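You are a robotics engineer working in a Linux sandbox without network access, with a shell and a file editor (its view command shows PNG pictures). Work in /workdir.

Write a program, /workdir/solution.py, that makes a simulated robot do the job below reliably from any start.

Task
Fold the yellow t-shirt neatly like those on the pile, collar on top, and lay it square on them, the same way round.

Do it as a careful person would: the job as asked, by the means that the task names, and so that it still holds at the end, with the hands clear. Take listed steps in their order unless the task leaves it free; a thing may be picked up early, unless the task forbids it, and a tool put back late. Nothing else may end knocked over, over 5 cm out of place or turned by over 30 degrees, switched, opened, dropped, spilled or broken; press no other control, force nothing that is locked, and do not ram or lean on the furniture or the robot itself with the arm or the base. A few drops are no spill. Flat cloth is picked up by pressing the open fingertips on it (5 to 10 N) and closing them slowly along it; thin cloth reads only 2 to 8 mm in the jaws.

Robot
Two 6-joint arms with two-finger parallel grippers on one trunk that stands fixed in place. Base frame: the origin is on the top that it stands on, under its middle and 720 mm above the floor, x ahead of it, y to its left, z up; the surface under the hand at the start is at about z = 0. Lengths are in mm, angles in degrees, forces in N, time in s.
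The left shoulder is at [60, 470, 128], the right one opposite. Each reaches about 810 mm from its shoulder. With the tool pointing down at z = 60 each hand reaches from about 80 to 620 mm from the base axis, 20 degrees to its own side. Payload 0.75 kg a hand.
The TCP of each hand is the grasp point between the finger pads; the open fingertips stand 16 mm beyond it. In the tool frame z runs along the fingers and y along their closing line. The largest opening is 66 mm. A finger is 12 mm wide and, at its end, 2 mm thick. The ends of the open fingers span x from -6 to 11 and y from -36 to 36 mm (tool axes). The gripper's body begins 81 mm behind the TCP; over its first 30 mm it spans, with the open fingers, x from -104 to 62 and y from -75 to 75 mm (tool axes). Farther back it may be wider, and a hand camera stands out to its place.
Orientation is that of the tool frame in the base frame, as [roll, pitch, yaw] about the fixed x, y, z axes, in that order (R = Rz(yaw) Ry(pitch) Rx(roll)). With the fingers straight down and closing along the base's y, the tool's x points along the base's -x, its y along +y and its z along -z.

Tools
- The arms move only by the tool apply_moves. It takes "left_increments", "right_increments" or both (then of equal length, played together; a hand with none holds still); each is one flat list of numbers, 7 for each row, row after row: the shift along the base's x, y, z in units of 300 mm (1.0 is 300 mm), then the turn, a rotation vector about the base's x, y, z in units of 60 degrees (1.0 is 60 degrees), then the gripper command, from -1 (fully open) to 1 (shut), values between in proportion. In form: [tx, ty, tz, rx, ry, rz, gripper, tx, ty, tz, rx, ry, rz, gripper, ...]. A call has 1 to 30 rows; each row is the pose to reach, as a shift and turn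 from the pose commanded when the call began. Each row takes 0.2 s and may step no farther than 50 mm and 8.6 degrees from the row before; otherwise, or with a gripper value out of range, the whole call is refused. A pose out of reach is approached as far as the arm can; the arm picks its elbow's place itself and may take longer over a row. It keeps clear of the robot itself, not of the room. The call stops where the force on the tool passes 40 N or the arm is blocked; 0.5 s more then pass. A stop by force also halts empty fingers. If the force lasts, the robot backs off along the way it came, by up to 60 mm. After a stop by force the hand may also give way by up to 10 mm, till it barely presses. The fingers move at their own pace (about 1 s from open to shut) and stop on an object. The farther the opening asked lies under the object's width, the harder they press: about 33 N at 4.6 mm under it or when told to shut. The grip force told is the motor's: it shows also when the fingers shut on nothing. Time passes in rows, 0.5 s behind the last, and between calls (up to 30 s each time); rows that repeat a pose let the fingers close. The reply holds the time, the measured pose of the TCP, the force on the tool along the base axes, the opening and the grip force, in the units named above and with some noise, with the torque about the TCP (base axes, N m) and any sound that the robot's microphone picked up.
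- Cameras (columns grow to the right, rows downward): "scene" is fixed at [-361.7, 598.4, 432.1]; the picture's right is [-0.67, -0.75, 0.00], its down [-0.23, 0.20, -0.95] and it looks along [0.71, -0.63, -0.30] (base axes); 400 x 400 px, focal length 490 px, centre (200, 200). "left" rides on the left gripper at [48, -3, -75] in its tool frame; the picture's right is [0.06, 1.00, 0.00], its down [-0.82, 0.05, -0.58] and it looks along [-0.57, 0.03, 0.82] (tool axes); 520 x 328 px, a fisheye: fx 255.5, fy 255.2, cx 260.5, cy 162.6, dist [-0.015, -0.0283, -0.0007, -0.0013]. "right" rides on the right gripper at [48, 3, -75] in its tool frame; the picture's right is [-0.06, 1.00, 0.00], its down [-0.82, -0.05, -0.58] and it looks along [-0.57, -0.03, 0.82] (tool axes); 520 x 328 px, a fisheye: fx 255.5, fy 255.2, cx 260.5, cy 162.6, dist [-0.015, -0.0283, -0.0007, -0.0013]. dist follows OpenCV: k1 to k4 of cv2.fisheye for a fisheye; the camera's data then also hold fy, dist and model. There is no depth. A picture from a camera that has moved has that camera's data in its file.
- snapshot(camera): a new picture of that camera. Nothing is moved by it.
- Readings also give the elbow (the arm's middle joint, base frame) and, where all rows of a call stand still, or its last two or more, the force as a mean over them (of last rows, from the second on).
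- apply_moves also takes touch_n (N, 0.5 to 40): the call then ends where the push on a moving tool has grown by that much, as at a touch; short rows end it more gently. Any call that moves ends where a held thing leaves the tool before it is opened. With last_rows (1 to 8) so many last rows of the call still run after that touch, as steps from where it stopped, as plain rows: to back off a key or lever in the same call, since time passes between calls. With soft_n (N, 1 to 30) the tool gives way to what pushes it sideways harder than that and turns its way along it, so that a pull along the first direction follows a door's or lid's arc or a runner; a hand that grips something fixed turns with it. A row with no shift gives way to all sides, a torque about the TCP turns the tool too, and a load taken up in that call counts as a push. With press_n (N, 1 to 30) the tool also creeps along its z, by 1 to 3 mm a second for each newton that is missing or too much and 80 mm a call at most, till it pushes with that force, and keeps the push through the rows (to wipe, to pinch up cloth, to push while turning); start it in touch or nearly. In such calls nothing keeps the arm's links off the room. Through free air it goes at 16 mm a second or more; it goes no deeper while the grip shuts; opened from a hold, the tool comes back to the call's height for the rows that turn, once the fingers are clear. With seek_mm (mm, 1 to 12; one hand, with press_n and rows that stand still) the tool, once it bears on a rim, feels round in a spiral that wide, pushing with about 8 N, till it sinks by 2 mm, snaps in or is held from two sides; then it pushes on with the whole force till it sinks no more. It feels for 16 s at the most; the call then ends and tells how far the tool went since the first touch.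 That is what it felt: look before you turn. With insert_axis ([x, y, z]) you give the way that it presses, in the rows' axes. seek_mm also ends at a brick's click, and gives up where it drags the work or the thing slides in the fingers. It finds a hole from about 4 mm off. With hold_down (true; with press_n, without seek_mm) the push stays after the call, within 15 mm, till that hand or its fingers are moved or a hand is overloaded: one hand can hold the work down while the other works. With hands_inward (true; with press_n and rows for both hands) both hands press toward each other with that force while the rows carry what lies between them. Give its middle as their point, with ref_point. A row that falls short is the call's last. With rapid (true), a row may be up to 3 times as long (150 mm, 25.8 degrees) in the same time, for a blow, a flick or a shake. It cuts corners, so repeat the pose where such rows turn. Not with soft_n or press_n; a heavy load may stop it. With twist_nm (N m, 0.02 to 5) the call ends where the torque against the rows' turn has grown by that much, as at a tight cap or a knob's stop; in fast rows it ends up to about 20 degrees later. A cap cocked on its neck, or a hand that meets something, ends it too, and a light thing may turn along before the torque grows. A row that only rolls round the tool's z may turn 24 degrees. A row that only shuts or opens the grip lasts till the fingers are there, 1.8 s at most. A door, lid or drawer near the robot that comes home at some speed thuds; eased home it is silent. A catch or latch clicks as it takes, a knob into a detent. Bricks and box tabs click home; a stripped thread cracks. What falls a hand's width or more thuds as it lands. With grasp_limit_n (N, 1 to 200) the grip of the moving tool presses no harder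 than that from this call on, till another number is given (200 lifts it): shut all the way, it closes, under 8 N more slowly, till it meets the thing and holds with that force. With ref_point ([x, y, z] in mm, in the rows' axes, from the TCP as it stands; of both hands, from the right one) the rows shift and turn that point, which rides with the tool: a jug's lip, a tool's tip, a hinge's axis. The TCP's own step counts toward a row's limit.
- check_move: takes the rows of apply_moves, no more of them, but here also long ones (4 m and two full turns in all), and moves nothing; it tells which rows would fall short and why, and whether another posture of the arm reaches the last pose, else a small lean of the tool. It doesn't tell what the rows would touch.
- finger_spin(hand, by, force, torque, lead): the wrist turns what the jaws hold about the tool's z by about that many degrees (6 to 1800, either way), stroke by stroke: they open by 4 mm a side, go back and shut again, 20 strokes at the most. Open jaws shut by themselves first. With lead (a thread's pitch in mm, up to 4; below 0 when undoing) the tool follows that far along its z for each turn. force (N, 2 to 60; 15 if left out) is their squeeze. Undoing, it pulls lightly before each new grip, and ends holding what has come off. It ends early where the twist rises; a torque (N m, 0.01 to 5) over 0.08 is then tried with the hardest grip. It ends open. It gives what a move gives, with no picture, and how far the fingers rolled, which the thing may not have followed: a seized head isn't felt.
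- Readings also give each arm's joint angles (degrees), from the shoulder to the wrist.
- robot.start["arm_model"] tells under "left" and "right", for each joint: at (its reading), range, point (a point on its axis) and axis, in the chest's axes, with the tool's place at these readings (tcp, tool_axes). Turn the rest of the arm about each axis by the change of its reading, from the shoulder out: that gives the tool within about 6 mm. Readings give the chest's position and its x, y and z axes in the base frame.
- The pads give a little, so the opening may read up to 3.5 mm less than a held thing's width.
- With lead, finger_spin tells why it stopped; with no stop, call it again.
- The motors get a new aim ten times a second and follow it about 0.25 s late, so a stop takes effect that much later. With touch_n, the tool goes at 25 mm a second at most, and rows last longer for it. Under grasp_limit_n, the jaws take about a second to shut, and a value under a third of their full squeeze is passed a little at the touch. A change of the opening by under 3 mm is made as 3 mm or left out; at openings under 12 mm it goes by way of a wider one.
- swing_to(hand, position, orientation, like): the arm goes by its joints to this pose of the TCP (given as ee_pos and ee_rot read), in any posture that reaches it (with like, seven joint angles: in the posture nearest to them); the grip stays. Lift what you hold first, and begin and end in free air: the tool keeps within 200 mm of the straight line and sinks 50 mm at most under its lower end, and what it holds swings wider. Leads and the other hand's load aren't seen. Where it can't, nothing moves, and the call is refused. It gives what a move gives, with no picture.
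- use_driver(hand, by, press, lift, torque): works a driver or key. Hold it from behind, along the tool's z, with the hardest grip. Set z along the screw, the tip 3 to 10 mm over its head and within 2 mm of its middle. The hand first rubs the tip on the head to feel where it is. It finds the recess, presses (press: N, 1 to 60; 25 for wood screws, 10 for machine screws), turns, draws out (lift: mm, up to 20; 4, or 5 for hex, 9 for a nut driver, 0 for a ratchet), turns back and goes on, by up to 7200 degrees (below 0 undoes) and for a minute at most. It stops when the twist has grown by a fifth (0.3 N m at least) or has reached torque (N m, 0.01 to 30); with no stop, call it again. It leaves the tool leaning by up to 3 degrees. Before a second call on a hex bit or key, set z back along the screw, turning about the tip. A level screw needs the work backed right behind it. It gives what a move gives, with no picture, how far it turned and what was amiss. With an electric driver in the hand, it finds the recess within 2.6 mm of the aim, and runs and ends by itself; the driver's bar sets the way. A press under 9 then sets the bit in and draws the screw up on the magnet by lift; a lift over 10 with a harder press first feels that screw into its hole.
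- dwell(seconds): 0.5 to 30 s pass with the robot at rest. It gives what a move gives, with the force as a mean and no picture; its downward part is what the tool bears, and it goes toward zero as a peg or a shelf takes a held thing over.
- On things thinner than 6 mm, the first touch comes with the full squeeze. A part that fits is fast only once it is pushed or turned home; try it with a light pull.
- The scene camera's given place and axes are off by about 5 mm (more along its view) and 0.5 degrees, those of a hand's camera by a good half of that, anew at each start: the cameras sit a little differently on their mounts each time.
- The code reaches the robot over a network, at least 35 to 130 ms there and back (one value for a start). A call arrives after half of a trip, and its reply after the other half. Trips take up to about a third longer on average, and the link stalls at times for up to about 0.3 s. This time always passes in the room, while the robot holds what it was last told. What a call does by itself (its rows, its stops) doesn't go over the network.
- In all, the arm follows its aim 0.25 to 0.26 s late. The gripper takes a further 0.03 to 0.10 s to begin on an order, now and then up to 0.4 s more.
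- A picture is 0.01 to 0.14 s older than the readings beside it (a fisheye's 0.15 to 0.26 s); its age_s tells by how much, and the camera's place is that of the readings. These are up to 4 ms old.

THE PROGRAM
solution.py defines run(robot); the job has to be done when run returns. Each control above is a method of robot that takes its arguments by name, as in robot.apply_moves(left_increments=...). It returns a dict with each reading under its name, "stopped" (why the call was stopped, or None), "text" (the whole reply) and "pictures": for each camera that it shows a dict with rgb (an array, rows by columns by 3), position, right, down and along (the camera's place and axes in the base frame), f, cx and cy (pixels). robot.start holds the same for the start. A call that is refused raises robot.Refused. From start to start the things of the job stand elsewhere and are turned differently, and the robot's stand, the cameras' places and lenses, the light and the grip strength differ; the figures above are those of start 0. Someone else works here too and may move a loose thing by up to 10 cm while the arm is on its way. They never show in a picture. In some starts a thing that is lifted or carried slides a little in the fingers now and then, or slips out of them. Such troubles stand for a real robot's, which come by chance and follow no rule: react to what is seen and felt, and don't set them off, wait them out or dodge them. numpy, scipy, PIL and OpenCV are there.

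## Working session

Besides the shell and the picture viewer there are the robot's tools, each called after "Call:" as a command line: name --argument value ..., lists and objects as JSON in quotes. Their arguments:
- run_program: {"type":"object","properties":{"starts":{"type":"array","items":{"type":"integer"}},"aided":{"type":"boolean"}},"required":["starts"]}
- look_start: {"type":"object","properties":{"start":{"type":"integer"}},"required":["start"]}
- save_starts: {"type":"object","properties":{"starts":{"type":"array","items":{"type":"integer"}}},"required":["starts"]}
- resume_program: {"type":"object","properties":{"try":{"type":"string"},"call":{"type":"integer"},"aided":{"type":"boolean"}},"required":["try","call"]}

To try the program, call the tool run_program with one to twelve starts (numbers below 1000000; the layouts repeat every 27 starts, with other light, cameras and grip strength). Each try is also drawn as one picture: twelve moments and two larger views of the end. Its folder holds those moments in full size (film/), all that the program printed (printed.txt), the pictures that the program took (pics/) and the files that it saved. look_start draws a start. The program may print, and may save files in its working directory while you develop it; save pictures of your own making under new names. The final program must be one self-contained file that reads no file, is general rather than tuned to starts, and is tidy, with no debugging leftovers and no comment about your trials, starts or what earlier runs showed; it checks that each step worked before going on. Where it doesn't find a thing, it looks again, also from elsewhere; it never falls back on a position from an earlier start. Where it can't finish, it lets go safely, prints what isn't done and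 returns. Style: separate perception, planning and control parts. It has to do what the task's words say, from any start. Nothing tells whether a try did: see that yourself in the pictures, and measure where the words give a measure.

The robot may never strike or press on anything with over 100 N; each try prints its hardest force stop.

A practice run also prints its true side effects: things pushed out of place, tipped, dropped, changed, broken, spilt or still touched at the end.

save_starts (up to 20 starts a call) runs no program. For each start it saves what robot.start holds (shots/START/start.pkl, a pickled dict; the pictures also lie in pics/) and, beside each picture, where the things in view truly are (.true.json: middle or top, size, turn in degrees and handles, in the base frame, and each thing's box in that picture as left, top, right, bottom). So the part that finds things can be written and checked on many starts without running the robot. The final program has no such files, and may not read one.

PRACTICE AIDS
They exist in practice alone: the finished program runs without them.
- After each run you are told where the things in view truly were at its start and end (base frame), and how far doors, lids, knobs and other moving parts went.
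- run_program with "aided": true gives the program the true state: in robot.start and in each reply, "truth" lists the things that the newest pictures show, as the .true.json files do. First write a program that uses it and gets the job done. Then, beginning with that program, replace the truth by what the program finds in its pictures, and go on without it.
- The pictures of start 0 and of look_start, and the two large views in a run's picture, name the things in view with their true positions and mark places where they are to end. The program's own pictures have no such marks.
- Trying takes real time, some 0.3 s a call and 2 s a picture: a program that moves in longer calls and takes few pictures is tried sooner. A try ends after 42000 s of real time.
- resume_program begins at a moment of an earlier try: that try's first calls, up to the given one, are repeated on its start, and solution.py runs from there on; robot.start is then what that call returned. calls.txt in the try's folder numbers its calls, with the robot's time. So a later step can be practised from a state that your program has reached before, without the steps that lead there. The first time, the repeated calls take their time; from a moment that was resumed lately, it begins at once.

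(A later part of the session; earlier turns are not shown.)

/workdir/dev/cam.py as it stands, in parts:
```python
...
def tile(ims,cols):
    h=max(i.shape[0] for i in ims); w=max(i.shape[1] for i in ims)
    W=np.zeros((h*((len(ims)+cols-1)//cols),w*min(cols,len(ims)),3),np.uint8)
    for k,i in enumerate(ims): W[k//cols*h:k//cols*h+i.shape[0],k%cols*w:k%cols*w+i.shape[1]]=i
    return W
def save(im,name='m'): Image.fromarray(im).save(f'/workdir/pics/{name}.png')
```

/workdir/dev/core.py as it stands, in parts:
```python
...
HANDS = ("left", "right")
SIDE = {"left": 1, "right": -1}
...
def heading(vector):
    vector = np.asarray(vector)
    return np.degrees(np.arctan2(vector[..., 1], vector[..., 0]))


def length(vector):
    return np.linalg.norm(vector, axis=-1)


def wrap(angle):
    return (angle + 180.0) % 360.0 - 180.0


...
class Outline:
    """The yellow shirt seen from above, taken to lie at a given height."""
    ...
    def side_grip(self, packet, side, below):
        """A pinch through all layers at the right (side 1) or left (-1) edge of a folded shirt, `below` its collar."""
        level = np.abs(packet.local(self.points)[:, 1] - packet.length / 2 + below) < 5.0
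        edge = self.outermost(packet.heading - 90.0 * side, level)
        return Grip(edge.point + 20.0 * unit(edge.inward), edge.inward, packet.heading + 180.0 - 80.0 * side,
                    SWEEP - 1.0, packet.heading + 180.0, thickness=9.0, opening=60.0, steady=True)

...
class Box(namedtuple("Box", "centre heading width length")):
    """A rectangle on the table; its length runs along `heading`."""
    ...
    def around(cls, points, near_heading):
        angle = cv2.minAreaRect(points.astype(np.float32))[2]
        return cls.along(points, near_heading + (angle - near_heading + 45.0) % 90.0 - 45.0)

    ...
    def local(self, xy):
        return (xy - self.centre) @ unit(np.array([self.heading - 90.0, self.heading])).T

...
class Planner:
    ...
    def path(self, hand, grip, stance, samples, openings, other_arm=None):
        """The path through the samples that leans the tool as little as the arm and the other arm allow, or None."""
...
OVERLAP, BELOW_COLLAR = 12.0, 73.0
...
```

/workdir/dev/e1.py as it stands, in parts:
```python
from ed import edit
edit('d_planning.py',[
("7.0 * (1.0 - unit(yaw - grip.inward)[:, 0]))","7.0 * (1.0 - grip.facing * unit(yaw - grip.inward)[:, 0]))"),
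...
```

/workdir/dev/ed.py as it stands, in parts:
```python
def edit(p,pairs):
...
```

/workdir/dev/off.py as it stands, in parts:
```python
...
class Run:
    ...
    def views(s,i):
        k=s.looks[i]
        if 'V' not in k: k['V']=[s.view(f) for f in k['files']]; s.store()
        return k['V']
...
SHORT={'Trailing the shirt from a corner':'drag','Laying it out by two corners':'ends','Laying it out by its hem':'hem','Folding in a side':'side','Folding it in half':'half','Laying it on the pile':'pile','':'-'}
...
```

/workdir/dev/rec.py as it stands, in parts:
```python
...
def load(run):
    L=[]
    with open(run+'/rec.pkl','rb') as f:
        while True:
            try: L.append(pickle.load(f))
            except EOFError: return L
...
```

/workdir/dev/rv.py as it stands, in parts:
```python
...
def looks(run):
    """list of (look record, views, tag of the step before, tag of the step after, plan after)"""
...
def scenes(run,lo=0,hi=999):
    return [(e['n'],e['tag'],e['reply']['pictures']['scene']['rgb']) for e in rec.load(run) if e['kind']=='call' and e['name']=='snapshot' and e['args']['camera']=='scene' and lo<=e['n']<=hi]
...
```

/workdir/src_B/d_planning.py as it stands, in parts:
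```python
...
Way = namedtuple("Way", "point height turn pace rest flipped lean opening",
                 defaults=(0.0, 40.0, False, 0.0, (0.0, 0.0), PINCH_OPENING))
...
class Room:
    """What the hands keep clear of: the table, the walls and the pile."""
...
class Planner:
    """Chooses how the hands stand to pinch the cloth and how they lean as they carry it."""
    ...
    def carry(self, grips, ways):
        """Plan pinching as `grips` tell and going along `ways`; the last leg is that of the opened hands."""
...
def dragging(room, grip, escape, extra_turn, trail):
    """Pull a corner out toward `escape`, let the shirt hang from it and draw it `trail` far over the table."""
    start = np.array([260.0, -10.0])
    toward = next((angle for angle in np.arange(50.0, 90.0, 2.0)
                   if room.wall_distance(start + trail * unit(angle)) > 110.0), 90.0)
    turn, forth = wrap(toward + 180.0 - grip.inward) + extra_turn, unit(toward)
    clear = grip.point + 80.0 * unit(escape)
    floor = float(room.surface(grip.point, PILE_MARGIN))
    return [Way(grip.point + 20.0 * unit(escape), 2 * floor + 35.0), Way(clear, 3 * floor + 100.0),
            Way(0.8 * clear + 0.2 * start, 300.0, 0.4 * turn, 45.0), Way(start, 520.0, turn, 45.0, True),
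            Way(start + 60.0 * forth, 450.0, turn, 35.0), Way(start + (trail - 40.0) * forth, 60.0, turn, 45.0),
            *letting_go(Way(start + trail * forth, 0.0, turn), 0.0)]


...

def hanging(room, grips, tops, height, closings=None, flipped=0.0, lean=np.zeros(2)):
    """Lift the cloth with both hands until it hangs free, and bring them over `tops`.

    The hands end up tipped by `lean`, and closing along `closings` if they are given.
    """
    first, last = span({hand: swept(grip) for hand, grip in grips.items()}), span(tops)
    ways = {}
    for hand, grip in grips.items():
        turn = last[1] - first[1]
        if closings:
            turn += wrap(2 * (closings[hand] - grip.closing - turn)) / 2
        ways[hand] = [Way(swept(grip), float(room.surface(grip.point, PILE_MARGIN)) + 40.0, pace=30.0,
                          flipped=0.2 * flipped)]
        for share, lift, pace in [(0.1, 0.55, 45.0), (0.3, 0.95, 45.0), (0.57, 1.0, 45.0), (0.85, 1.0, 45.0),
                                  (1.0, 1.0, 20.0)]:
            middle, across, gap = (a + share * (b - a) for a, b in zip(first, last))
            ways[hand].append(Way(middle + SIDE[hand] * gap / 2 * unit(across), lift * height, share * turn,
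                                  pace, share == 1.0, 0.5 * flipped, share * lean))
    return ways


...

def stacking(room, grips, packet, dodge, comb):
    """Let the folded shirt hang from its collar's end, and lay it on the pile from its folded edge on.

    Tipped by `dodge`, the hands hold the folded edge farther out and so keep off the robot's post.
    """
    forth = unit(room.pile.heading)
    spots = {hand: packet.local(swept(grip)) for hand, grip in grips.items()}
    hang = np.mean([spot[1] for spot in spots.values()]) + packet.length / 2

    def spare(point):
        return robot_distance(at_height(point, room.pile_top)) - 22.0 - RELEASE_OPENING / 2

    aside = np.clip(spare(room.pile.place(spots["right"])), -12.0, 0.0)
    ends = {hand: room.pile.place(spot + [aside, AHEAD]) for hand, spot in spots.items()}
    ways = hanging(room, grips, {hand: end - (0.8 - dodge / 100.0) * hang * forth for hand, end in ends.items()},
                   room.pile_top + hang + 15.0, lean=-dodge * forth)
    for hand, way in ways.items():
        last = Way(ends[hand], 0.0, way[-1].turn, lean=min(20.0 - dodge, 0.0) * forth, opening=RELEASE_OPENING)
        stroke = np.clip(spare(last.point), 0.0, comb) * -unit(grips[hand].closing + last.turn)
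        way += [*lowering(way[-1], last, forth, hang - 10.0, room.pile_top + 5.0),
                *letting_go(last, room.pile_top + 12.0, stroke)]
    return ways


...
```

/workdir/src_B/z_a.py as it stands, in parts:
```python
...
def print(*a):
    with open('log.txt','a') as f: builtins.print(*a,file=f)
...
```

```bash
cd /workdir; cat /tmp/fin.py; echo -----; cat /tmp/pk.py; echo ----; cat dev/dry.py; echo; cat src/z_a.py; cat dev/ed.py; ls runs | tail -14
```

```text
import sys; sys.path.insert(0,'/workdir/dev')
from off import *
n=int(sys.argv[1]); ims=[]
for st in map(int,sys.argv[2:]):
    R=Run(n,st); V=R.views(len(R.looks)-1); p=follow_pile(V,R.room.pile,R.room.pile_top) or R.room.pile
    O=Outline(V,R.room.pile_top+14); K=Packet(O,p.heading,p)
    im,px=upright(V,p,R.room.pile_top+16.,res=.75); cv2.rectangle(im,px([-94,-114]),px([94,114]),(255,255,255))
    g=K.gaps()
    print(st,f'{K.box.width:.0f}x{K.box.length:.0f} off {K.offset():.0f} turn {wrap(K.box.heading-p.heading):.1f} fill {O.area/K.box.width/K.box.length:.2f} gaps {g.max():.0f}/{np.median(g,0).max():.0f}',K.fold_flaw(1),K.place_flaw(1),len(V))
    cv2.putText(im,f"{st}",(2,14),0,.5,(255,255,255)); ims.append(im)
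save(tile(ims,3),'a')
-----
import sys; sys.path.insert(0,'/workdir/dev')
from off import *
n=int(sys.argv[1]); ims=[]
def up(V,B,h,hx,hy,res=1.3):
    X,Y=np.meshgrid(np.arange(-hx,hx,res),np.arange(hy,-hy,-res)); P=at_height(B.place(np.stack([X,Y],-1)),h); acc=tot=0
    for v in V:
        rgb,o=v.sample(P,v.picture['rgb'],v.open); w=(v.weight(P)**4*(o>.99))[...,None]; acc=acc+rgb*w; tot=tot+w
    return np.ascontiguousarray((acc/(tot+1e-30)).astype(np.uint8)),lambda l:(int((l[0]+hx)/res),int((hy-l[1])/res))
def hov(R,k,B,im,px):
    for f in k['hover']:
        v=R.view(f,False); L=R.arms[f[1]].links(v.joints); a=L.tip[:2]; y=L.tool[:2,1]; cv2.line(im,px(B.local(a-25*y)),px(B.local(a+25*y)),(255,0,0) if f[1]=='left' else (0,0,255),1)
T=lambda im,t,y=12: cv2.putText(im,t,(2,y),0,.42,(255,255,255))
for st in map(int,sys.argv[2:]):
    R=Run(n,st)
    for i,k in enumerate(R.looks):
        if SHORT[k['next']]!='half': continue
        O=Outline(R.views(i),8.); S=O.long_box(R.placement.frame.heading); a,px=up(R.views(i),S,12,125,240,res=1.2); hov(R,k,S,a,px); T(a,f'{st}#{i} {S.width:.0f}x{S.length:.0f}')
        O=Outline(R.views(i+1),14.); K=Packet(O,S.heading+180,R.room.pile); B=K.box; b,px=up(R.views(i+1),B,18,140,140,1.4); g=K.gaps()
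        T(b,f'{B.width:.0f}x{B.length:.0f} f{O.area/B.width/B.length:.2f} g{g.max():.0f} z{loft(O.views,B):.0f}'); c=b*0
        if SHORT[R.looks[i+1]['next']]=='pile':
            hov(R,R.looks[i+1],B,b,px)
            if i+2<len(R.looks):
                V=R.views(i+2); p=R.room.pile; O=Outline(V,R.room.pile_top+14); K=Packet(O,p.heading,p); B=K.box; g=K.gaps(); c,px=up(V,p,R.room.pile_top+16,140,140,1.4)
                cv2.rectangle(c,px([-94,-114]),px([94,114]),(255,255,255)); T(c,f'{B.width:.0f}x{B.length:.0f} f{O.area/B.width/B.length:.2f} g{g.max():.0f}')
        ims.append(np.hstack([a[:400],np.vstack([b[:200,:200],c[:200,:200]])]))
save(tile(ims,4),'a')
----
from sim import *
from t1 import mosaic,px
import traceback,rec,os,builtins
exec(open('/workdir/src/z_a.py').read(),core.__dict__)
core.dump=lambda x:None; core.print=lambda *a:None if a[0] in('STEP','  shift') else builtins.print(*a)
def dry(i,noise=(8,8,2),pics=None):
    R=Sim(i); rng=np.random.default_rng(i); R.n=0; R.t0=time.time(); R.Y=None; R.tag=''
    job=core.Dev(R); carry=job.hands.carry; T=[time.time()]
    def c(plan,outline):
        cpu=time.time()-T[0]; t0,a0=R.t,R.awake; carry(plan,outline); n=R.tag; d=''
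        for h,p in plan.paths.items():
            q=job.hands.arms[h].joints(*p); ln=np.degrees(np.arccos(np.clip(-p.tools[:,2,2],-1,1))); sk=wrap(2*(heading(p.tools[0][:,1])-plan.grips[h].closing))/2
            d+=f' {h[0]} {plan.grips[h].point.round()} skew {sk:.0f} lean {ln[0]:.0f}/{ln.max():.0f}/{ln[plan.rests[-2]]:.0f} top {p.tips[:,2].max():.0f}'
        print(i,n,f'cpu {cpu:.1f} sim {R.t-t0:.1f} awake {R.awake-a0:.1f}',d)
        if pics is not None:
            im=mosaic(outline.views,3)
            for h,p in plan.paths.items():
                col=(255,0,0) if h=='left' else (0,0,255)
                cv2.polylines(im,[np.array([px(x[:2]) for x in p.tips])],False,col)
                for r in plan.rests[:-1]:
                    a=p.tips[r,:2]; y=p.tools[r][:2,1]; x=p.tools[r][:2,0]; cv2.line(im,px(a-23*y),px(a+23*y),(255,255,255),2); cv2.line(im,px(a),px(a+25*x),(0,0,0))
            pics.append(im[30:,60:-60])
        if n=='drag':
            R.z=3.; R.neck=None; a=plan.paths['left'].tips[-1,:2]; tw=heading(a-[260,-10])
            R.poly=[Box(a,tw,0,0).place(np.array([[0,14],[25,-20],[60,-200],[30,-440],[-50,-430],[-130,-330],[-70,-200],[-25,-20]])*[-1,1])]
        elif n=='lay_by_ends':
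            a,b=[plan.paths[h].tips[-1,:2] for h in HANDS]
            R.set_shape(Shape((a+b)/2-[108,0]+rng.normal(size=2)*noise[:2],rng.normal()*noise[2],[(90,100)]))
        elif n=='lay_by_hem':
            p=job.placement; R.shape=Shape(p.frame.centre+rng.normal(size=2)*noise[:2],p.frame.heading+rng.normal()*noise[2]); R.set_shape(R.shape); R.neck=None
        elif n=='fold_side':
            R.shape=R.shape.folded_along([(-2.,86.),(182.,86.)][len(R.shape.folds)]); R.set_shape(R.shape); R.neck=None
        elif n=='fold_half':
            f=R.shape.frame; g=Shape(f.place([0,95]),f.heading,R.shape.folds+[(90.,-10.)]); R.set_shape(g); R.neck=Box.around(GRID[R.poly[0]],f.heading+180)
        elif n=='lay_on_pile':
            b=R.pile; R.poly=[b.place(np.array([[1,1],[1,-1],[-1,-1],[-1,1]])*[b.width/2,b.length/2])]; R.z=R.top+14; R.neck=b
        T[0]=time.time()
    job.hands.carry=c
    core.script(job,R)
    print(i,'total sim',round(R.t),'awake',round(R.awake))
    return R,job
if __name__=='__main__':
    pics=[]
    for i in sys.argv[1:]: dry(int(i),pics=pics)
    save(tile(pics[:9],3),'a')



# --- practice recorder ---
import pickle,time,traceback,builtins
np.set_printoptions(precision=1,suppress=True,linewidth=200)
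def print(*a):
    with open('log.txt','a') as f: builtins.print(*a,file=f)
def dump(x):
    with open('rec.pkl','ab') as f: pickle.dump(x,f)
class Rec:
    def __init__(s,robot):
        s.r=robot; s.start=robot.start; s.Refused=robot.Refused; s.n=0; s.t0=time.time(); s.Y=None; s.tag=''; s.shut=False
    def note(s,name,a,r):
        s.n+=1
        for t in r.get('truth') or []:
            if t['name'][0]=='y': s.Y=t
        dump(dict(kind='call',n=s.n,name=name,args=a,tag=s.tag,reply={k:v for k,v in r.items() if k!='pictures' or name=='snapshot'}))
    def __getattr__(s,name):
        def f(**a):
            t=time.time(); r=getattr(s.r,name)(**a); s.note(name,a,r)
            if name=='apply_moves':
                H=[h for h in('left','right') if h+'_increments' in a]
                g=[a[h+'_increments'][-1] for h in H]
                if max(g)>-.99 or r['stopped'] or 'reach' in r['text']:
                    print(f"  [{s.n}] t={r['time_s']} real {time.time()-t:.0f}",*[f"{h[0]} {np.array(r[h+'_ee_pos'])} F{np.array(r[h+'_wrist_force'])} w{r[h+'_grip_width']}" for h in H],r['stopped'] or '',*[f'{k}:{v}' for k,v in r.items() if 'reach' in k or 'sound' in k])
                shut=max(g)>.99
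                if shut or s.shut:
                    s.snapshot(camera='scene')
                    if s.tag not in('drag','lay_by_ends'):
                        for h in H: s.snapshot(camera=h)
                s.shut=shut
            return r
        return f
MOVES=16
class Dev(Job):
    moves=0; rounds=0; force=False
    def survey(self):
        Job.survey(self); print('pile',np.r_[self.room.pile.centre,self.room.pile[1:]],self.room.pile_top,'placement',self.placement.frame[:2])
    def enter(self,stage):
        if stage==self.spread and self.stage==self.stack: self.rounds+=1
        Job.enter(self,stage)
    def look(self,*a):
        before=self.room.pile; o=Job.look(self,*a); p=self.room.pile
        print('  pile','unseen' if p is before else np.r_[p.centre-before.centre,p.heading-before.heading])
        dump(dict(kind='look',n=self.hands.robot.n,height=o.height,nviews=len(o.views),play=[v.play for v in o.views],errors={h:a.errors for h,a in self.hands.arms.items()},points=o.points,truth=self.hands.robot.Y,pile=tuple(self.room.pile),top=self.room.pile_top,walls=self.room.walls,shape=self.shapes and (tuple(self.shapes[-1].frame),self.shapes[-1].folds)))
        return o
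    def fold_side(self,outline,frame,fold,*a):
        s=self.shapes[0]; print(' fold',np.round(fold,1),[int(x) for x in a],'shape',frame.centre,round(frame.heading,1),np.ravel(s.folds),round(s.misfit(outline),1)); Job.fold_side(self,outline,frame,fold,*a)
    def fold_half(self,o,b):
        print(' strip',np.r_[b.centre,b[1:]]); Job.fold_half(self,o,b)
    def attempt(self,*a):
        if self.force and self.moves>=MOVES: raise StopIteration
        r=Job.attempt(self,*a); self.moves+=1; return r
_ff,_pf,_loft=Packet.fold_flaw,Packet.place_flaw,loft
def ff(self,leeway):
    b,m,g,o=self.box,self.model,self.gaps(),self.outline; f=_ff(self,leeway); on=o.height>20
    s=neckline_strength(o.views,'yellow',b.collar_end(),b.heading,o.height+6.)
    print('ON PILE' if on else ' packet',np.r_[m.local(b.centre),wrap(b.heading-m.heading)] if on else np.r_[b.centre,b.heading],f'{b.width:.0f}x{b.length:.0f} f{o.area/b.width/b.length:.2f} g{np.median(g,0).max():.0f}/{g.max():.0f} s{100*s:.1f}',f); return f
def pf(self,leeway):
    f=_pf(self,leeway); print('PLACE',f or 'OK'); job=JOB[0]
    if not f and job.force and job.rounds==0: job.hands.robot.snapshot(camera='scene'); return 'forced'
    return f
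def loft(*a):
    r=_loft(*a); print('loft',r); return r
Packet.fold_flaw,Packet.place_flaw=ff,pf
def traced(name):
    f=getattr(Dev,name)
    def g(self,*a,**k):
        print('STEP',name,'call',self.hands.robot.n,'real',round(time.time()-self.hands.robot.t0)); self.hands.robot.tag=name; return f(self,*a,**k)
    setattr(Dev,name,g)
for name in('drag','lay_by_hem','lay_by_ends','fold_side','fold_half','lay_on_pile'): traced(name)
_carry=Hands.carry
def carry(self,plan,outline):
    dump(dict(kind='plan',n=self.robot.n,tag=self.robot.tag,paths={h:tuple(p) for h,p in plan.paths.items()},rests=plan.rests,grips={h:tuple(c) for h,c in plan.grips.items()})); return _carry(self,plan,outline)
Hands.carry=carry
_shift=Outline.shift_in
def shift_in(self,*a):
    s=_shift(self,*a); print('  shift',s); return s
Outline.shift_in=shift_in
JOB=[None]
def script(job,R):
    JOB[0]=job; job.force='truth' in R.start
    for _ in range(MOVES+6 if job.force else STEP_LIMIT):
        try: job.step()
        except StopIteration: return print('CUT')
        if job.stage is None: return print('DONE',job.flaw)
def run(robot):
    R=Rec(robot)
    try: script(Dev(R),R)
    except Exception: print(traceback.format_exc())
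def edit(p,pairs):
    p='/workdir/src/'+p; s=open(p).read()
    for a,b in pairs:
        if isinstance(a,tuple):
            i=s.index(a[0]); j=s.index(a[1],i) if a[1] else len(s); s=s[:i]+b+s[j:]
        else:
            assert a in s,a; s=s.replace(a,b)
    open(p,'w').write(s)
033_start4
033_start5
034_start108
034_start109
034_start113
034_start114
034_start120
034_start122
034_start127
034_start129
034_start130
034_start132
034_start133
034_start134
```

```bash
cd /workdir; tail -22 runs/034_start132/calls.txt | cut -c1-150; ls runs/034_start114 ; tail -5 runs/034_start114/calls.txt 2>/dev/null| cut -c1-150; for r in runs/032_start*; do grep -h -E "real [0-9]+ " $r/log.txt | awk '{for(i=1;i<=NF;i++) if($i=="real") print $(i+1)}' | sort -n | tail -3 | tr '\n' ' '; echo; done
```

```text
189 299.5 s apply_moves
190 301.2 s apply_moves
191 302.0 s apply_moves
192 305.8 s apply_moves
193 308.0 s apply_moves
194 310.0 s apply_moves
195 315.2 s apply_moves
196 315.2 s snapshot
197 315.4 s snapshot
198 317.8 s apply_moves
199 317.9 s snapshot
200 318.0 s snapshot
201 320.6 s apply_moves
202 320.7 s snapshot
203 320.8 s snapshot
204 323.7 s apply_moves
205 323.7 s snapshot
206 323.8 s snapshot
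207 326.1 s apply_moves
208 326.2 s snapshot
209 326.3 s snapshot
210 331.3 s apply_moves
pics
printed.txt
solution.py
214 230 392 
192 226 387 
206 217 398 
270 391 415 
230 244 372 
205 231 411 
205 219 305 
205 210 272 
204 209 269 
227 257 288 
218 236 437 
174 223 322 
```

```bash
cd /workdir; r=$(ls -d runs/032_start* | head -1); grep -E "STEP|real" $r/log.txt | cut -c1-60 | head -70
```

```text
STEP drag call 54 real 274
  [57] t=78.9 real 42 l [ 77.4 252.5  17.8] F[-0.7  0.4 15.2
  [58] t=84.5 real 392 l [ 77.2 249.6  18.1] F[-0.5 -0.8 12.
  [60] t=89.5 real 230 l [249.7   0.1 533. ] F[-2.2  3.7 -6.
  [62] t=94.0 real 129 l [569.6 343.5  22.6] F[-5.1  1.9  0.
  [64] t=96.0 real 26 l [570.5 344.4  76.6] F[-0.3 -0.8 -1.9
STEP lay_by_ends call 87 real 1214
  [91] t=131.5 real 13 l [569.5 333.2  17.4] F[-0.4  0.5  4.
  [92] t=133.6 real 61 l [571.2 331.8  17.2] F[ 1.4 -1.5  5.
  [94] t=137.6 real 116 l [205.7 331.7 359. ] F[ 2.6 -0.8  2
  [96] t=141.8 real 125 l [592.4 333.3  21.2] F[-7.4  0.4 -0
  [98] t=144.0 real 56 l [594.2 334.   75.6] F[-0.2  0.1 -2.
STEP lay_by_hem call 121 real 1702
  [125] t=178.7 real 25 l [302.9 250.6  20.5] F[-0.6  0.7 13
  [126] t=179.9 real 44 l [315.3 238.6  20.3] F[-4.1  3.9 17
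  [130] t=181.1 real 42 l [315.7 238.3  20.3] F[-4.5  4.2 16
  [134] t=186.4 real 163 l [371.  371.6 444.2] F[-1.2  0.2 -
  [138] t=191.6 real 130 l [572.5 -18.6  28.8] F[-6.7  6.8  
  [142] t=194.0 real 54 l [574.  -18.1  80.4] F[ 0.7 -0.6 -1
STEP lay_by_hem call 154 real 2302
  [159] t=215.3 real 27 l [594.4  -5.2  26.6] F[ 1.7 -1.2  7
  [160] t=216.5 real 49 l [582.6  -8.7  25.7] F[ 5.5 -4.3  6
  [164] t=217.7 real 32 l [582.5  -8.5  25.7] F[ 6.3 -4.4  7
  [168] t=223.4 real 132 l [367.8 366.8 443. ] F[ 2.4 -1.4  
  [172] t=228.6 real 183 l [576.3 -20.9  28. ] F[-7.1  7.7  
  [176] t=230.8 real 52 l [573.3 -22.8  79.5] F[-2.4  4.1 -0
STEP fold_side call 189 real 2917
  [193] t=254.0 real 23 l [536.7 245.5  20.8] F[-0.9  0.6 10
  [194] t=255.2 real 45 l [525.  241.2  21.1] F[ 5.9 -1.2 10
  [198] t=256.4 real 29 l [524.8 241.2  21.1] F[ 5.6 -2.1 11
  [202] t=260.4 real 116 l [341.3 155.   29.8] F[ 2.2 -0.5  
  [206] t=262.7 real 58 l [341.5 153.7  84.3] F[ 0.3  0.5 -2
STEP fold_side call 219 real 3313
  [224] t=288.7 real 22 l [187.2  93.3  20.4] F[-0.8  2.3 13
  [225] t=290.4 real 81 l [203.1  97.6  20.4] F[-0.6 -1.1 15
  [229] t=291.6 real 39 l [203.1  97.6  20.4] F[ 0.3 -0.5 14
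  [233] t=295.4 real 130 l [374.3 156.5  31. ] F[-0.4 -0.8  
  [237] t=297.7 real 65 l [375.6 157.9  84.2] F[ 0.2  0.  -2
STEP fold_side call 250 real 3811
  [253] t=318.1 real 22 l [381.2 252.8  18.3] F[-1.5  1.  15
  [254] t=319.4 real 45 l [371.9 241.7  18.4] F[ 2.8 -0.1 11
  [257] t=320.4 real 29 l [371.9 241.7  18.4] F[ 3.5 -0.6 12
  [260] t=322.5 real 60 l [315.6 194.2  29.4] F[ 0.7 -0.4  2
  [263] t=328.8 real 193 l [314.6 192.8  84.2] F[-0.4 -0.1 -
STEP fold_side call 274 real 4270
  [277] t=347.9 real 31 l [409.1 216.6  20.7] F[-1.2 -0.4 12
  [278] t=349.1 real 49 l [401.3 206.1  20.7] F[ 4.2 -1.9 11
  [281] t=350.2 real 32 l [401.2 206.1  20.7] F[ 4.5 -1.4 10
  [284] t=352.1 real 75 l [351.1 165.   32.4] F[0.7 1.  4.1]
  [287] t=354.2 real 96 l [348.8 164.4  83.8] F[-1.1  0.6 -2
STEP fold_half call 299 real 4679
STEP drag call 309 real 4730
  [312] t=388.3 real 22 l [260.9 210.4  18.9] F[-0.3  1.9 10
  [313] t=393.9 real 169 l [259.  207.8  18.8] F[ 0.1 -1.3  
  [315] t=398.7 real 102 l [254.5   4.3 532.4] F[-2.   4.9 -
  [317] t=403.2 real 93 l [567.8 343.7  22.7] F[-6.6  0.8  1
  [319] t=405.0 real 39 l [568.1 346.1  75.9] F[-0.3  0.3 -2
STEP lay_by_ends call 342 real 5262
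  [346] t=440.8 real 15 l [571.5 329.9  17.3] F[ 0.5 -0.8  2
  [347] t=442.8 real 52 l [571.9 328.6  17.1] F[ 1.9 -1.2  4
  [349] t=446.8 real 119 l [205.3 328.4 358.1] F[ 1.8 -1.2  
  [351] t=451.0 real 141 l [594.2 328.7  20.6] F[-7.9  1.   
  [353] t=453.1 real 86 l [594.8 330.   75.8] F[-0.2  0.2 -2
STEP lay_by_ends call 376 real 5806
  [380] t=488.8 real 26 l [429.5 338.1  18.9] F[-1.  -0.7  8
  [381] t=490.8 real 85 l [430.3 337.7  18.9] F[-0.1 -0.8  9
  [383] t=495.0 real 154 l [210.8 333.2 356.9] F[ 1.8 -0.9  
  [385] t=499.2 real 145 l [598.7 332.6  22.4] F[-7.7  1.4  
  [387] t=501.6 real 72 l [599.6 333.9  77.1] F[-0.1  1.  -2
STEP lay_by_ends call 410 real 6430
```

```bash
cd /workdir/dev; python3 /tmp/pk.py 34 122 113; python3 /tmp/pl.py 34 122 113 | grep -v hem; cat ../runs/034_start122/printed.txt | tr '\n' ';' | cut -c1-1500; ls -d ../runs/*_start14 ../runs/*_start41 ../runs/*_start68
```

```text
122 8 90.0 55.0  l lean [16. 40.] -> [16.  5.] cl -13>-11 comb 24 r lean [-8. -1.] -> [ -8. -36.] cl 10>6 comb 24
113 10 90.0 15.0  l lean [12. 19.] -> [12. 19.] cl -12>-12 comb 24 r lean [ -6. -15.] -> [ -6. -15.] cl 9>9 comb 24
Trailing the shirt from a corner;Laying it out by two corners;Laying it out by its hem;Laying it out by two corners;Laying it out by its hem;Folding in a side;Folding in a side;Folding it in half;Laying it on the pile;Starting again: the folded shirt measures 238 by 195 mm;Trailing the shirt from a corner;Laying it out by two corners;Laying it out by two corners;Laying it out by two corners;Laying it out by its hem;Folding in a side;Folding in a side;Setback: the hands cannot reach the shirt as it lies;Trailing the shirt from a corner;Laying it out by two corners;Laying it out by two corners;Laying it out by its hem;Laying it out by two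 corners;Laying it out by its hem;Folding in a side;Folding in a side;Folding it in half;Starting again: the folded shirt measures 241 by 221 mm;Trailing the shirt from a corner;Laying it out by two corners;Laying it out by two corners;Laying it out by its hem;Laying it out by two corners;Laying it out by two corners;Laying it out by its hem;Laying it out by two corners;Laying it out by two corners;Laying it out by two corners;Laying it out by two corners;Trailing the shirt from a corner;Laying it out by two corners;Laying it out by two corners;Laying it out by two corners;Trailing the shirt from a corner;Laying it out by two corners;Not done: the yellow t-shirt has not been folded and laid on the pile.;
../runs/016_start14
../runs/024_start14
../runs/027_start14
../runs/028_start41
../runs/032_start68
```

View /workdir/pics/a.png

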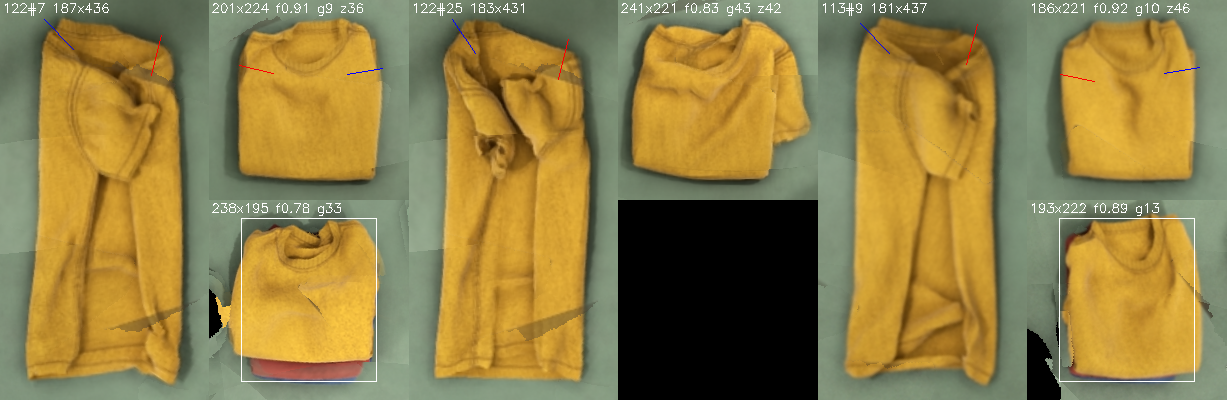

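```bash
cd /workdir; for r in 016_start14 024_start14 027_start14 028_start41 032_start68; do echo == $r; grep -h -E "ON PILE| packet|PLACE|DONE|CUT|Setback" runs/$r/log.txt | cut -c1-140; done; grep -l "ON PILE" runs/0{28,31,32}_*/log.txt | wc -l; cat /tmp/p1.py; cat dev/rv.py
```

```text
== 016_start14
== 024_start14
== 027_start14
== 028_start41
 packet [270.7 -55.6 256.2] 200x225 f0.89 g4/10 s3.5 None
ON PILE [-28.6  18.6 -14.5] 228x207 f0.71 g15/52 s5.6 the folded shirt measures 228 by 207 mm
Setback: the shirt is no longer where it was seen
CUT
== 032_start68
 packet [279.4 -42.5 265.3] 213x230 f0.91 g5/11 s4.0 the folded shirt measures 213 by 230 mm
CUT
18
import sys,pickle; sys.path.insert(0,'/workdir/dev')
from rv import *
def upright(V,B,h,half=150,res=1.15,power=4):
    X,Y=np.meshgrid(np.arange(-half,half,res),np.arange(half,-half,-res)); P=at_height(B.place(np.stack([X,Y],-1)),h); acc=tot=0
    for v in V:
        rgb,o=v.sample(P,v.picture['rgb'],v.open); w=(v.weight(P)**power*(o>.99))[...,None]; acc=acc+rgb*w; tot=tot+w
    return np.ascontiguousarray((acc/(tot+1e-30)).astype(np.uint8)),lambda l:(int((l[0]+half)/res),int((half-l[1])/res))
if __name__=='__main__':
  ims=[]
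  for n in map(int,sys.argv[1:]):
    for r in runs(n):
        K=looks(r); s=r.split('start')[1]
        for i,k in enumerate(K):
            if k['before']=='fold_half' and K[i-1]['before']!='fold_half':
                B=Box.around(k['points'],k['shape'][0][1]+180); im,px=upright(views(k),B,18.); cv2.putText(im,f"{s}#{i} {B.width:.0f}x{B.length:.0f} z{k['truth']['top_z']:.0f}",(2,12),0,.42,(255,255,255))
                for e in k['plans']:
                    if e['tag']=='lay_on_pile':
                        for h,(tips,tools) in e['paths'].items():
                            g=e['grips'][h]; a=g[0]; y=tools[0][:2,1]; cv2.line(im,px(B.local(a-g[6]/2*y)),px(B.local(a+g[6]/2*y)),(255,0,0) if h=='left' else (0,0,255),1)
                ims.append(im)
                if i+1<len(K) and K[i+1]['before']=='lay_on_pile':
                    k=K[i+1]; p=Box(*k['pile']); im,px=upright(views(k),p,k['top']+16.); cv2.rectangle(im,px([-94,-114]),px([94,114]),(255,255,255)); cv2.putText(im,f"P z{k['truth']['top_z']:.0f}",(2,12),0,.42,(255,255,255)); ims.append(im)
                else: ims.append(im*0)
  save(tile(ims,6),'a')
"""viewer for recorded runs"""
import sys,glob; sys.path.insert(0,'/workdir/dev')
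from core import *
import rec
from cam import tile,save
from t1 import jr
def looks(run):
    """list of (look record, views, tag of the step before, tag of the step after, plan after)"""
    L=rec.load(run); out=[]; snaps=[]; read=None; tag='start'
    for e in L:
        if e['kind']=='call':
            if e['name']=='snapshot':
                c=e['args']['camera']
                if c!='scene': snaps.append((c,e['reply']['pictures'][c],read))
            else: read=e['reply']
        elif e['kind']=='look':
            out.append(dict(e,snaps=snaps[-e['nviews']:],before=tag,plans=[]))
        elif e['kind']=='plan':
            tag=e['tag']
            if out: out[-1]['plans'].append(e)
    return out
def views(k):
    if 'V' not in k:
        arms={h:Arm(h) for h in HANDS}
        for h in HANDS: arms[h].errors=k['errors'][h]
        k['V']=[View(arms[c],p,jr(c,r)) for c,p,r in k['snaps']]
        for v,p in zip(k['V'],k['play']): v.play=p
    return k['V']
class Top:
    def __init__(s,V,h=3,x=(80,680),y=(-250,430),res=2.,power=2):
        s.x,s.y,s.res=x,y,res
        X,Y=np.meshgrid(np.arange(x[1],x[0],-res),np.arange(y[1],y[0],-res),indexing='ij'); P=at_height(np.stack([X,Y],-1),h); acc=0;tot=0
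        for v in V:
            rgb,o=v.sample(P,v.picture['rgb'],v.open); w=(v.weight(P)**power*(o>.99))[...,None]; acc=acc+rgb*w; tot=tot+w
        s.im=np.ascontiguousarray((acc/(tot+1e-30)).astype(np.uint8))
    def px(s,p): return (int(round((s.y[1]-p[1])/s.res)),int(round((s.x[1]-p[0])/s.res)))
    def truth(s,T):
        for p,t in zip(T['own_corners']+[T['neck']],'0123n'):
            cv2.circle(s.im,s.px(p),2,(255,0,255)); cv2.putText(s.im,t,s.px(np.array(p[:2])-[0,6]),0,.4,(0,0,255))
    def text(s,t): cv2.putText(s.im,t,(3,12),0,.4,(255,255,255))
    def plan(s,e):
        for h,(tips,tools) in e['paths'].items():
            a=tips[0,:2]; y=tools[0][:2,1]; cv2.line(s.im,s.px(a-23*y),s.px(a+23*y),(255,0,0) if h=='left' else (0,0,255),1)
    def poly(s,P,col=(255,255,255),closed=True): cv2.polylines(s.im,[np.array([s.px(p) for p in P])],closed,col)
def scenes(run,lo=0,hi=999):
    return [(e['n'],e['tag'],e['reply']['pictures']['scene']['rgb']) for e in rec.load(run) if e['kind']=='call' and e['name']=='snapshot' and e['args']['camera']=='scene' and lo<=e['n']<=hi]
def runs(n): return sorted(glob.glob(f'/workdir/runs/{n:03d}_*'),key=lambda r:int(r.split('start')[1]))
def sheet(n,sel,cols,name='a',starts=None,**kw):
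    ims=[]
    for r in runs(n):
        if starts and int(r.split('start')[1]) not in starts: continue
        for i,k in enumerate(looks(r)):
            if sel(i,k):
                t=Top(views(k),k['height'],**kw)
                if k['truth']: t.truth(k['truth'])
                t.text(f"{r.split('start')[1]}#{i} {k['before']}")
                for e in k['plans']: t.plan(e)
                ims.append(t.im)
    save(tile(ims,cols),name); return len(ims)
def hovers(run):
    """(plan, hand, view, truth, look) of the close looks"""
    L=rec.load(run); out=[]; plan=None; left=[]; K=iter(looks(run))
    for e in L:
        if e['kind']=='look': k=next(K)
        elif e['kind']=='plan': plan=e; left=list(e['paths'])
        elif e['kind']=='call':
            if e['name']!='snapshot':
                read=e['reply']
                if any(v[-1]>.99 for n,v in e['args'].items() if 'increments' in n): left=[]
            elif e['args']['camera'] in left:
                h=e['args']['camera']; a=Arm(h); a.errors=k['errors'][h]; left.remove(h)
                out.append((plan,h,View(a,e['reply']['pictures'][h],jr(h,read)),k['truth'],k))
    return out
def story(n,starts,first,cols,name='a',**kw):
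    """one row a try: the looks from the step `first` on, leaving out those after which nothing moved"""
    ims=[]
    for r in runs(n):
        s=int(r.split('start')[1])
        if s not in starts: continue
        K=looks(r); i0=[i for i,k in enumerate(K) if k['before']==first][-1]; row=[]
        for i in range(i0,len(K)):
            k=K[i]
            if i+1<len(K) and k['truth'] and np.abs(np.subtract(k['truth']['own_corners'],K[i+1]['truth']['own_corners'])).max()<3: continue
            t=Top(views(k),k['height'],**kw)
            if k['truth']: t.truth(k['truth'])
            t.text(f"{s}#{i} {k['before']}")
            for e in k['plans']: t.plan(e)
            row.append(t.im)
        ims+=(row+[row[0]*0]*cols)[:cols]
    save(tile(ims,cols),name)
def zoom(n,items,cols,name='a',half=160,res=.9,power=3):
    """items: (start, tag): the first look after the last step with that tag, centred on the shirt"""
    ims=[]
    for s,tag in items:
        K=[k for k in looks(f'/workdir/runs/{n:03d}_start{s}') if k['before']==tag]
        if not K: continue
        k=K[-1]; c=k['points'].mean(0)
        t=Top(views(k),k['height'],x=(c[0]-half,c[0]+half),y=(c[1]-half,c[1]+half),res=res,power=power)
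        t.im=t.im[:int(2*half/res),:int(2*half/res)].copy()
        if k['truth']: t.truth(k['truth'])
        t.text(f'{s} {tag}'); ims.append(t.im)
    save(tile(ims,cols),name)
```

```bash
cd /workdir/dev; cat > /tmp/hg.py <<'E'
import sys; sys.path.insert(0,'/workdir/dev')
from rv import *
ims=[]
for r in sys.argv[1:]:
    L=rec.load('/workdir/runs/'+r); got=0
    for e in L:
        if e['kind']=='plan' and e['tag']=='lay_on_pile' and not got:
            for h,(tips,tools) in e['paths'].items():
                print(r,h,[ (tips[i].round(), np.degrees(np.arcsin(tools[i][:2,2])).round()) for i in e['rests'][:-1]])
            got=1
    S=[s for s in scenes('/workdir/runs/'+r) if s[1]=='lay_on_pile'][:4]
    for n,t,im in S:
        im=cv2.resize(np.asarray(im)[100:400,100:400],None,fx=1.1,fy=1.1); cv2.putText(im,f'{r} {n}',(2,12),0,.45,(255,255,255)); ims.append(im)
save(tile(ims,4),'a')
E
grep -l "ON PILE" ../runs/0{28,31,32}_*/log.txt | tr '\n' ' ' | sed 's#../runs/##g; s#/log.txt##g'; python3 /tmp/hg.py 028_start41
```

```text
028_start28 028_start29 028_start31 028_start38 028_start40 028_start41 028_start42 028_start43 028_start48 028_start49 031_start43 032_start56 032_start59 032_start61 032_start64 032_start71 032_start73 032_start75 028_start41 left [(array([ 316., -105.,    4.]), array([-23., -34.])), (array([ -94., -105.,  219.]), array([-45., -10.])), (array([  46., -129.,   58.]), array([-15., -11.]))]
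028_start41 right [(array([203., -83.,   4.]), array([ 9., -1.])), (array([-107., -219.,  219.]), array([-0.,  9.])), (array([  34., -243.,   58.]), array([-2., 23.]))]
```

View /workdir/pics/a.png

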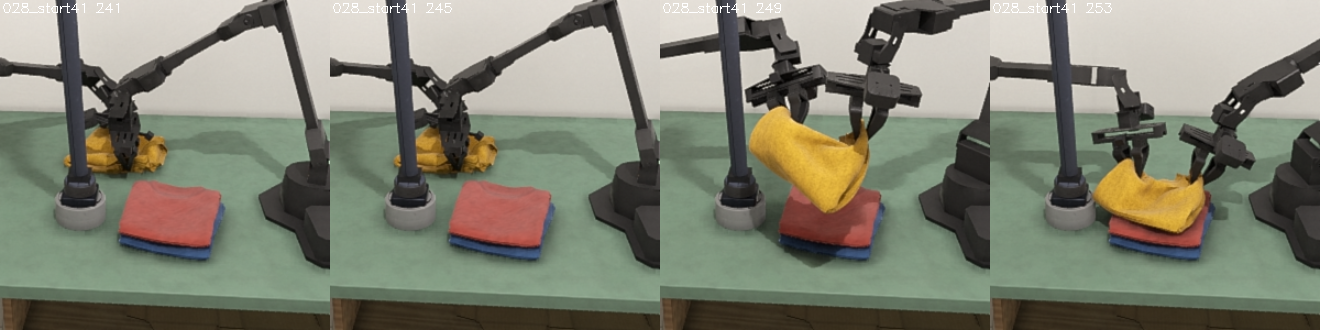

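```bash
cd /workdir/dev; python3 /tmp/hg.py 032_start56 032_start59 032_start71 032_start75 | cut -c1-260
```

```text
032_start56 left [(array([456.,  19.,   4.]), array([ -2., -23.])), (array([ 101., -152.,  212.]), array([ 16., -26.])), (array([ 222., -179.,   58.]), array([ 17., -21.]))]
032_start56 right [(array([363., -35.,   4.]), array([-1., 16.])), (array([  83., -258.,  212.]), array([-14.,   9.])), (array([ 204., -285.,   58.]), array([-14.,   9.]))]
032_start59 left [(array([432., -15.,   4.]), array([ -7., -21.])), (array([  11., -108.,  208.]), array([  1., -18.])), (array([ 108., -131.,   58.]), array([ 16., -16.]))]
032_start59 right [(array([325., -41.,   4.]), array([ 2., 16.])), (array([ -13., -215.,  208.]), array([-29.,  17.])), (array([  83., -238.,   58.]), array([-13.,  14.]))]
032_start71 left [(array([434.,  47.,   4.]), array([-8., -3.])), (array([ -15., -166.,  204.]), array([ -3., -33.])), (array([ 106., -174.,   55.]), array([  0., -19.]))]
032_start71 right [(array([336.,   5.,   4.]), array([ 26., -23.])), (array([ -20., -274.,  204.]), array([33., 12.])), (array([ 101., -281.,   55.]), array([33.,  7.]))]
032_start75 left [(array([435.,   2.,   4.]), array([ -6., -15.])), (array([   4., -181.,  208.]), array([ -6., -35.])), (array([ 103., -194.,   58.]), array([ 11., -24.]))]
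032_start75 right [(array([323., -41.,   4.]), array([-3., 23.])), (array([  -7., -301.,  208.]), array([-31.,  -3.])), (array([  91., -314.,   58.]), array([-25., -10.]))]
```

View /workdir/pics/a.png

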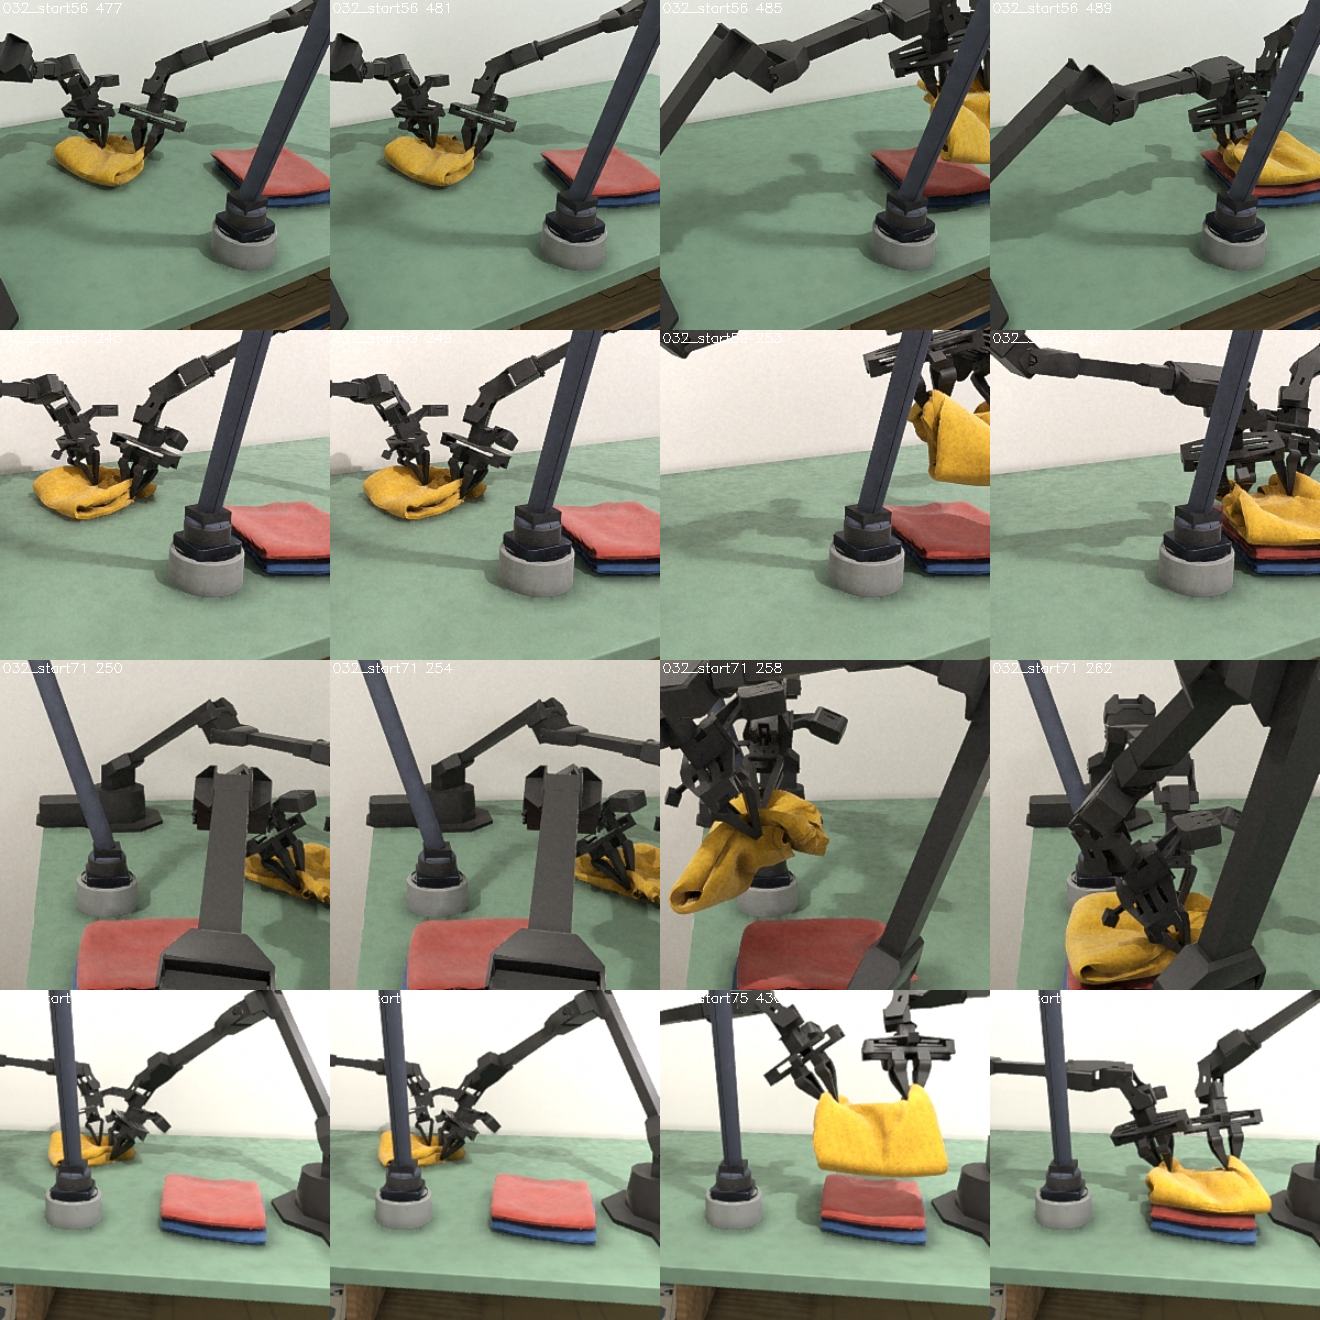

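```bash
cd /workdir/dev; python3 - <<'E'
from ed import edit
edit('d_planning.py',[
("def hanging(room, grips, tops, height, closings=None, flipped=0.0, lean=np.zeros(2)):","def hanging(room, grips, tops, height, closings=None, flipped=0.0, lean=np.zeros(2), rests=(1.0,)):"),
("""    The hands end up tipped by `lean`, and closing along `closings` if they are given.
""","""    The hands end up tipped by `lean`, and closing along `closings` if they are given.
    They stop to feel for the cloth at the shares of the way that `rests` tells.
"""),
("pace, share == 1.0, 0.5 * flipped","pace, share in rests, 0.5 * flipped"),
("300.0, 0.4 * turn, 45.0), Way(start","300.0, 0.4 * turn, 45.0, True), Way(start"),
("def stacking(room, grips, packet, dodge, comb):","def stacking(room, grips, packet, dodge, back, comb):"),
("""    ways = hanging(room, grips, {hand: end - (0.8 - dodge / 100.0) * hang * forth for hand, end in ends.items()},
                   room.pile_top + hang + 15.0, lean=-dodge * forth)""",
"""    ways = hanging(room, grips, {hand: end - back * hang * forth for hand, end in ends.items()},
                   room.pile_top + hang + 15.0, lean=-dodge * forth, rests=(0.3, 1.0))"""),
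])
E
python3 build.py; cat > /tmp/l14.py <<'E'
import sys; sys.path.insert(0,'/workdir/dev')
from off import *
import rv,core
def cases():
    for st in (122,113):
        R=Run(34,st); i=[i for i,k in enumerate(R.looks) if SHORT[k['next']]=='pile'][0]
        O=Outline(R.views(i),14.); yield st,R.arms,R.room,O,Box.around(O.points,R.placement.frame.heading+180)
    for r in ('028_start41','032_start68'):
        k=[k for k in rv.looks('/workdir/runs/'+r) if k['before']=='fold_half'][-1]; V=rv.views(k); room=Room(); room.walls=k['walls']; room.pile=Box(*k['pile']); room.pile_top=k['top']
        O=Outline(V,14.); yield r,{v.arm.hand:v.arm for v in V},room,O,Box.around(O.points,k['shape'][0][1]+180)
def desc(P,B,room):
    out=''
    fr=lambda B,t:B.local(B.centre+np.degrees(np.arcsin(length(t[:2,2])))*t[:2,2]/(length(t[:2,2])+1e-9))
    for h,(tips,tools) in P.paths.items():
        e=P.rests[-2]; out+=f" {h[0]} {fr(B,tools[0]).round()}>{fr(room.pile,tools[P.rests[-3]]).round()}>{fr(room.pile,tools[e]).round()} cl {wrap(2*(heading(tools[0][:2,1])-B.heading-90))/2:.0f}"
    return out
if __name__=='__main__':
  for name,arms,room,O,B in cases():
    if name==113: continue
    PL=Planner(arms,room); grips={h:O.side_grip(B,-SIDE[h],BELOW_COLLAR) for h in HANDS}; print(name,B.centre,round(B.heading),room.pile.centre)
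    for dodge in (0,15,30,45):
        for back in (.5,.35,.2,.1,0.):
            try: P=PL.carry({h:grips[h]._replace(skew=30.) for h in HANDS},stacking(room,grips,B,dodge,back,0.)); print(' ',dodge,back,desc(P,B,room),flush=True); break
            except Unreachable: pass
E
time python3 /tmp/l14.py
```

```text
122 [313.9 -38.3] 264 [  -5.9 -175.9]
  45 0.5  l [ 1. 23.]>[ 21. -22.]>[11. -1.] cl 18 r [ -1. -43.]>[ -1. -88.]>[  4. -66.] cl 7
028_start41 [270.7 -55.6] 256 [  -6.2 -176.5]
  45 0.35  l [ 4. 29.]>[ 24. -15.]>[9. 5.] cl 8 r [ -5. -22.]>[ -5. -67.]>[ -5. -47.] cl 8
032_start68 [279.4 -42.5] 265 [  -6.  -174.8]
  45 0.5  l [13. 26.]>[ 18. -19.]>[13.  1.] cl -12 r [-8. -1.]>[ -8. -46.]>[ -8. -26.] cl 10
real	0m35.147s
user	0m34.436s
sys	0m0.536s
```

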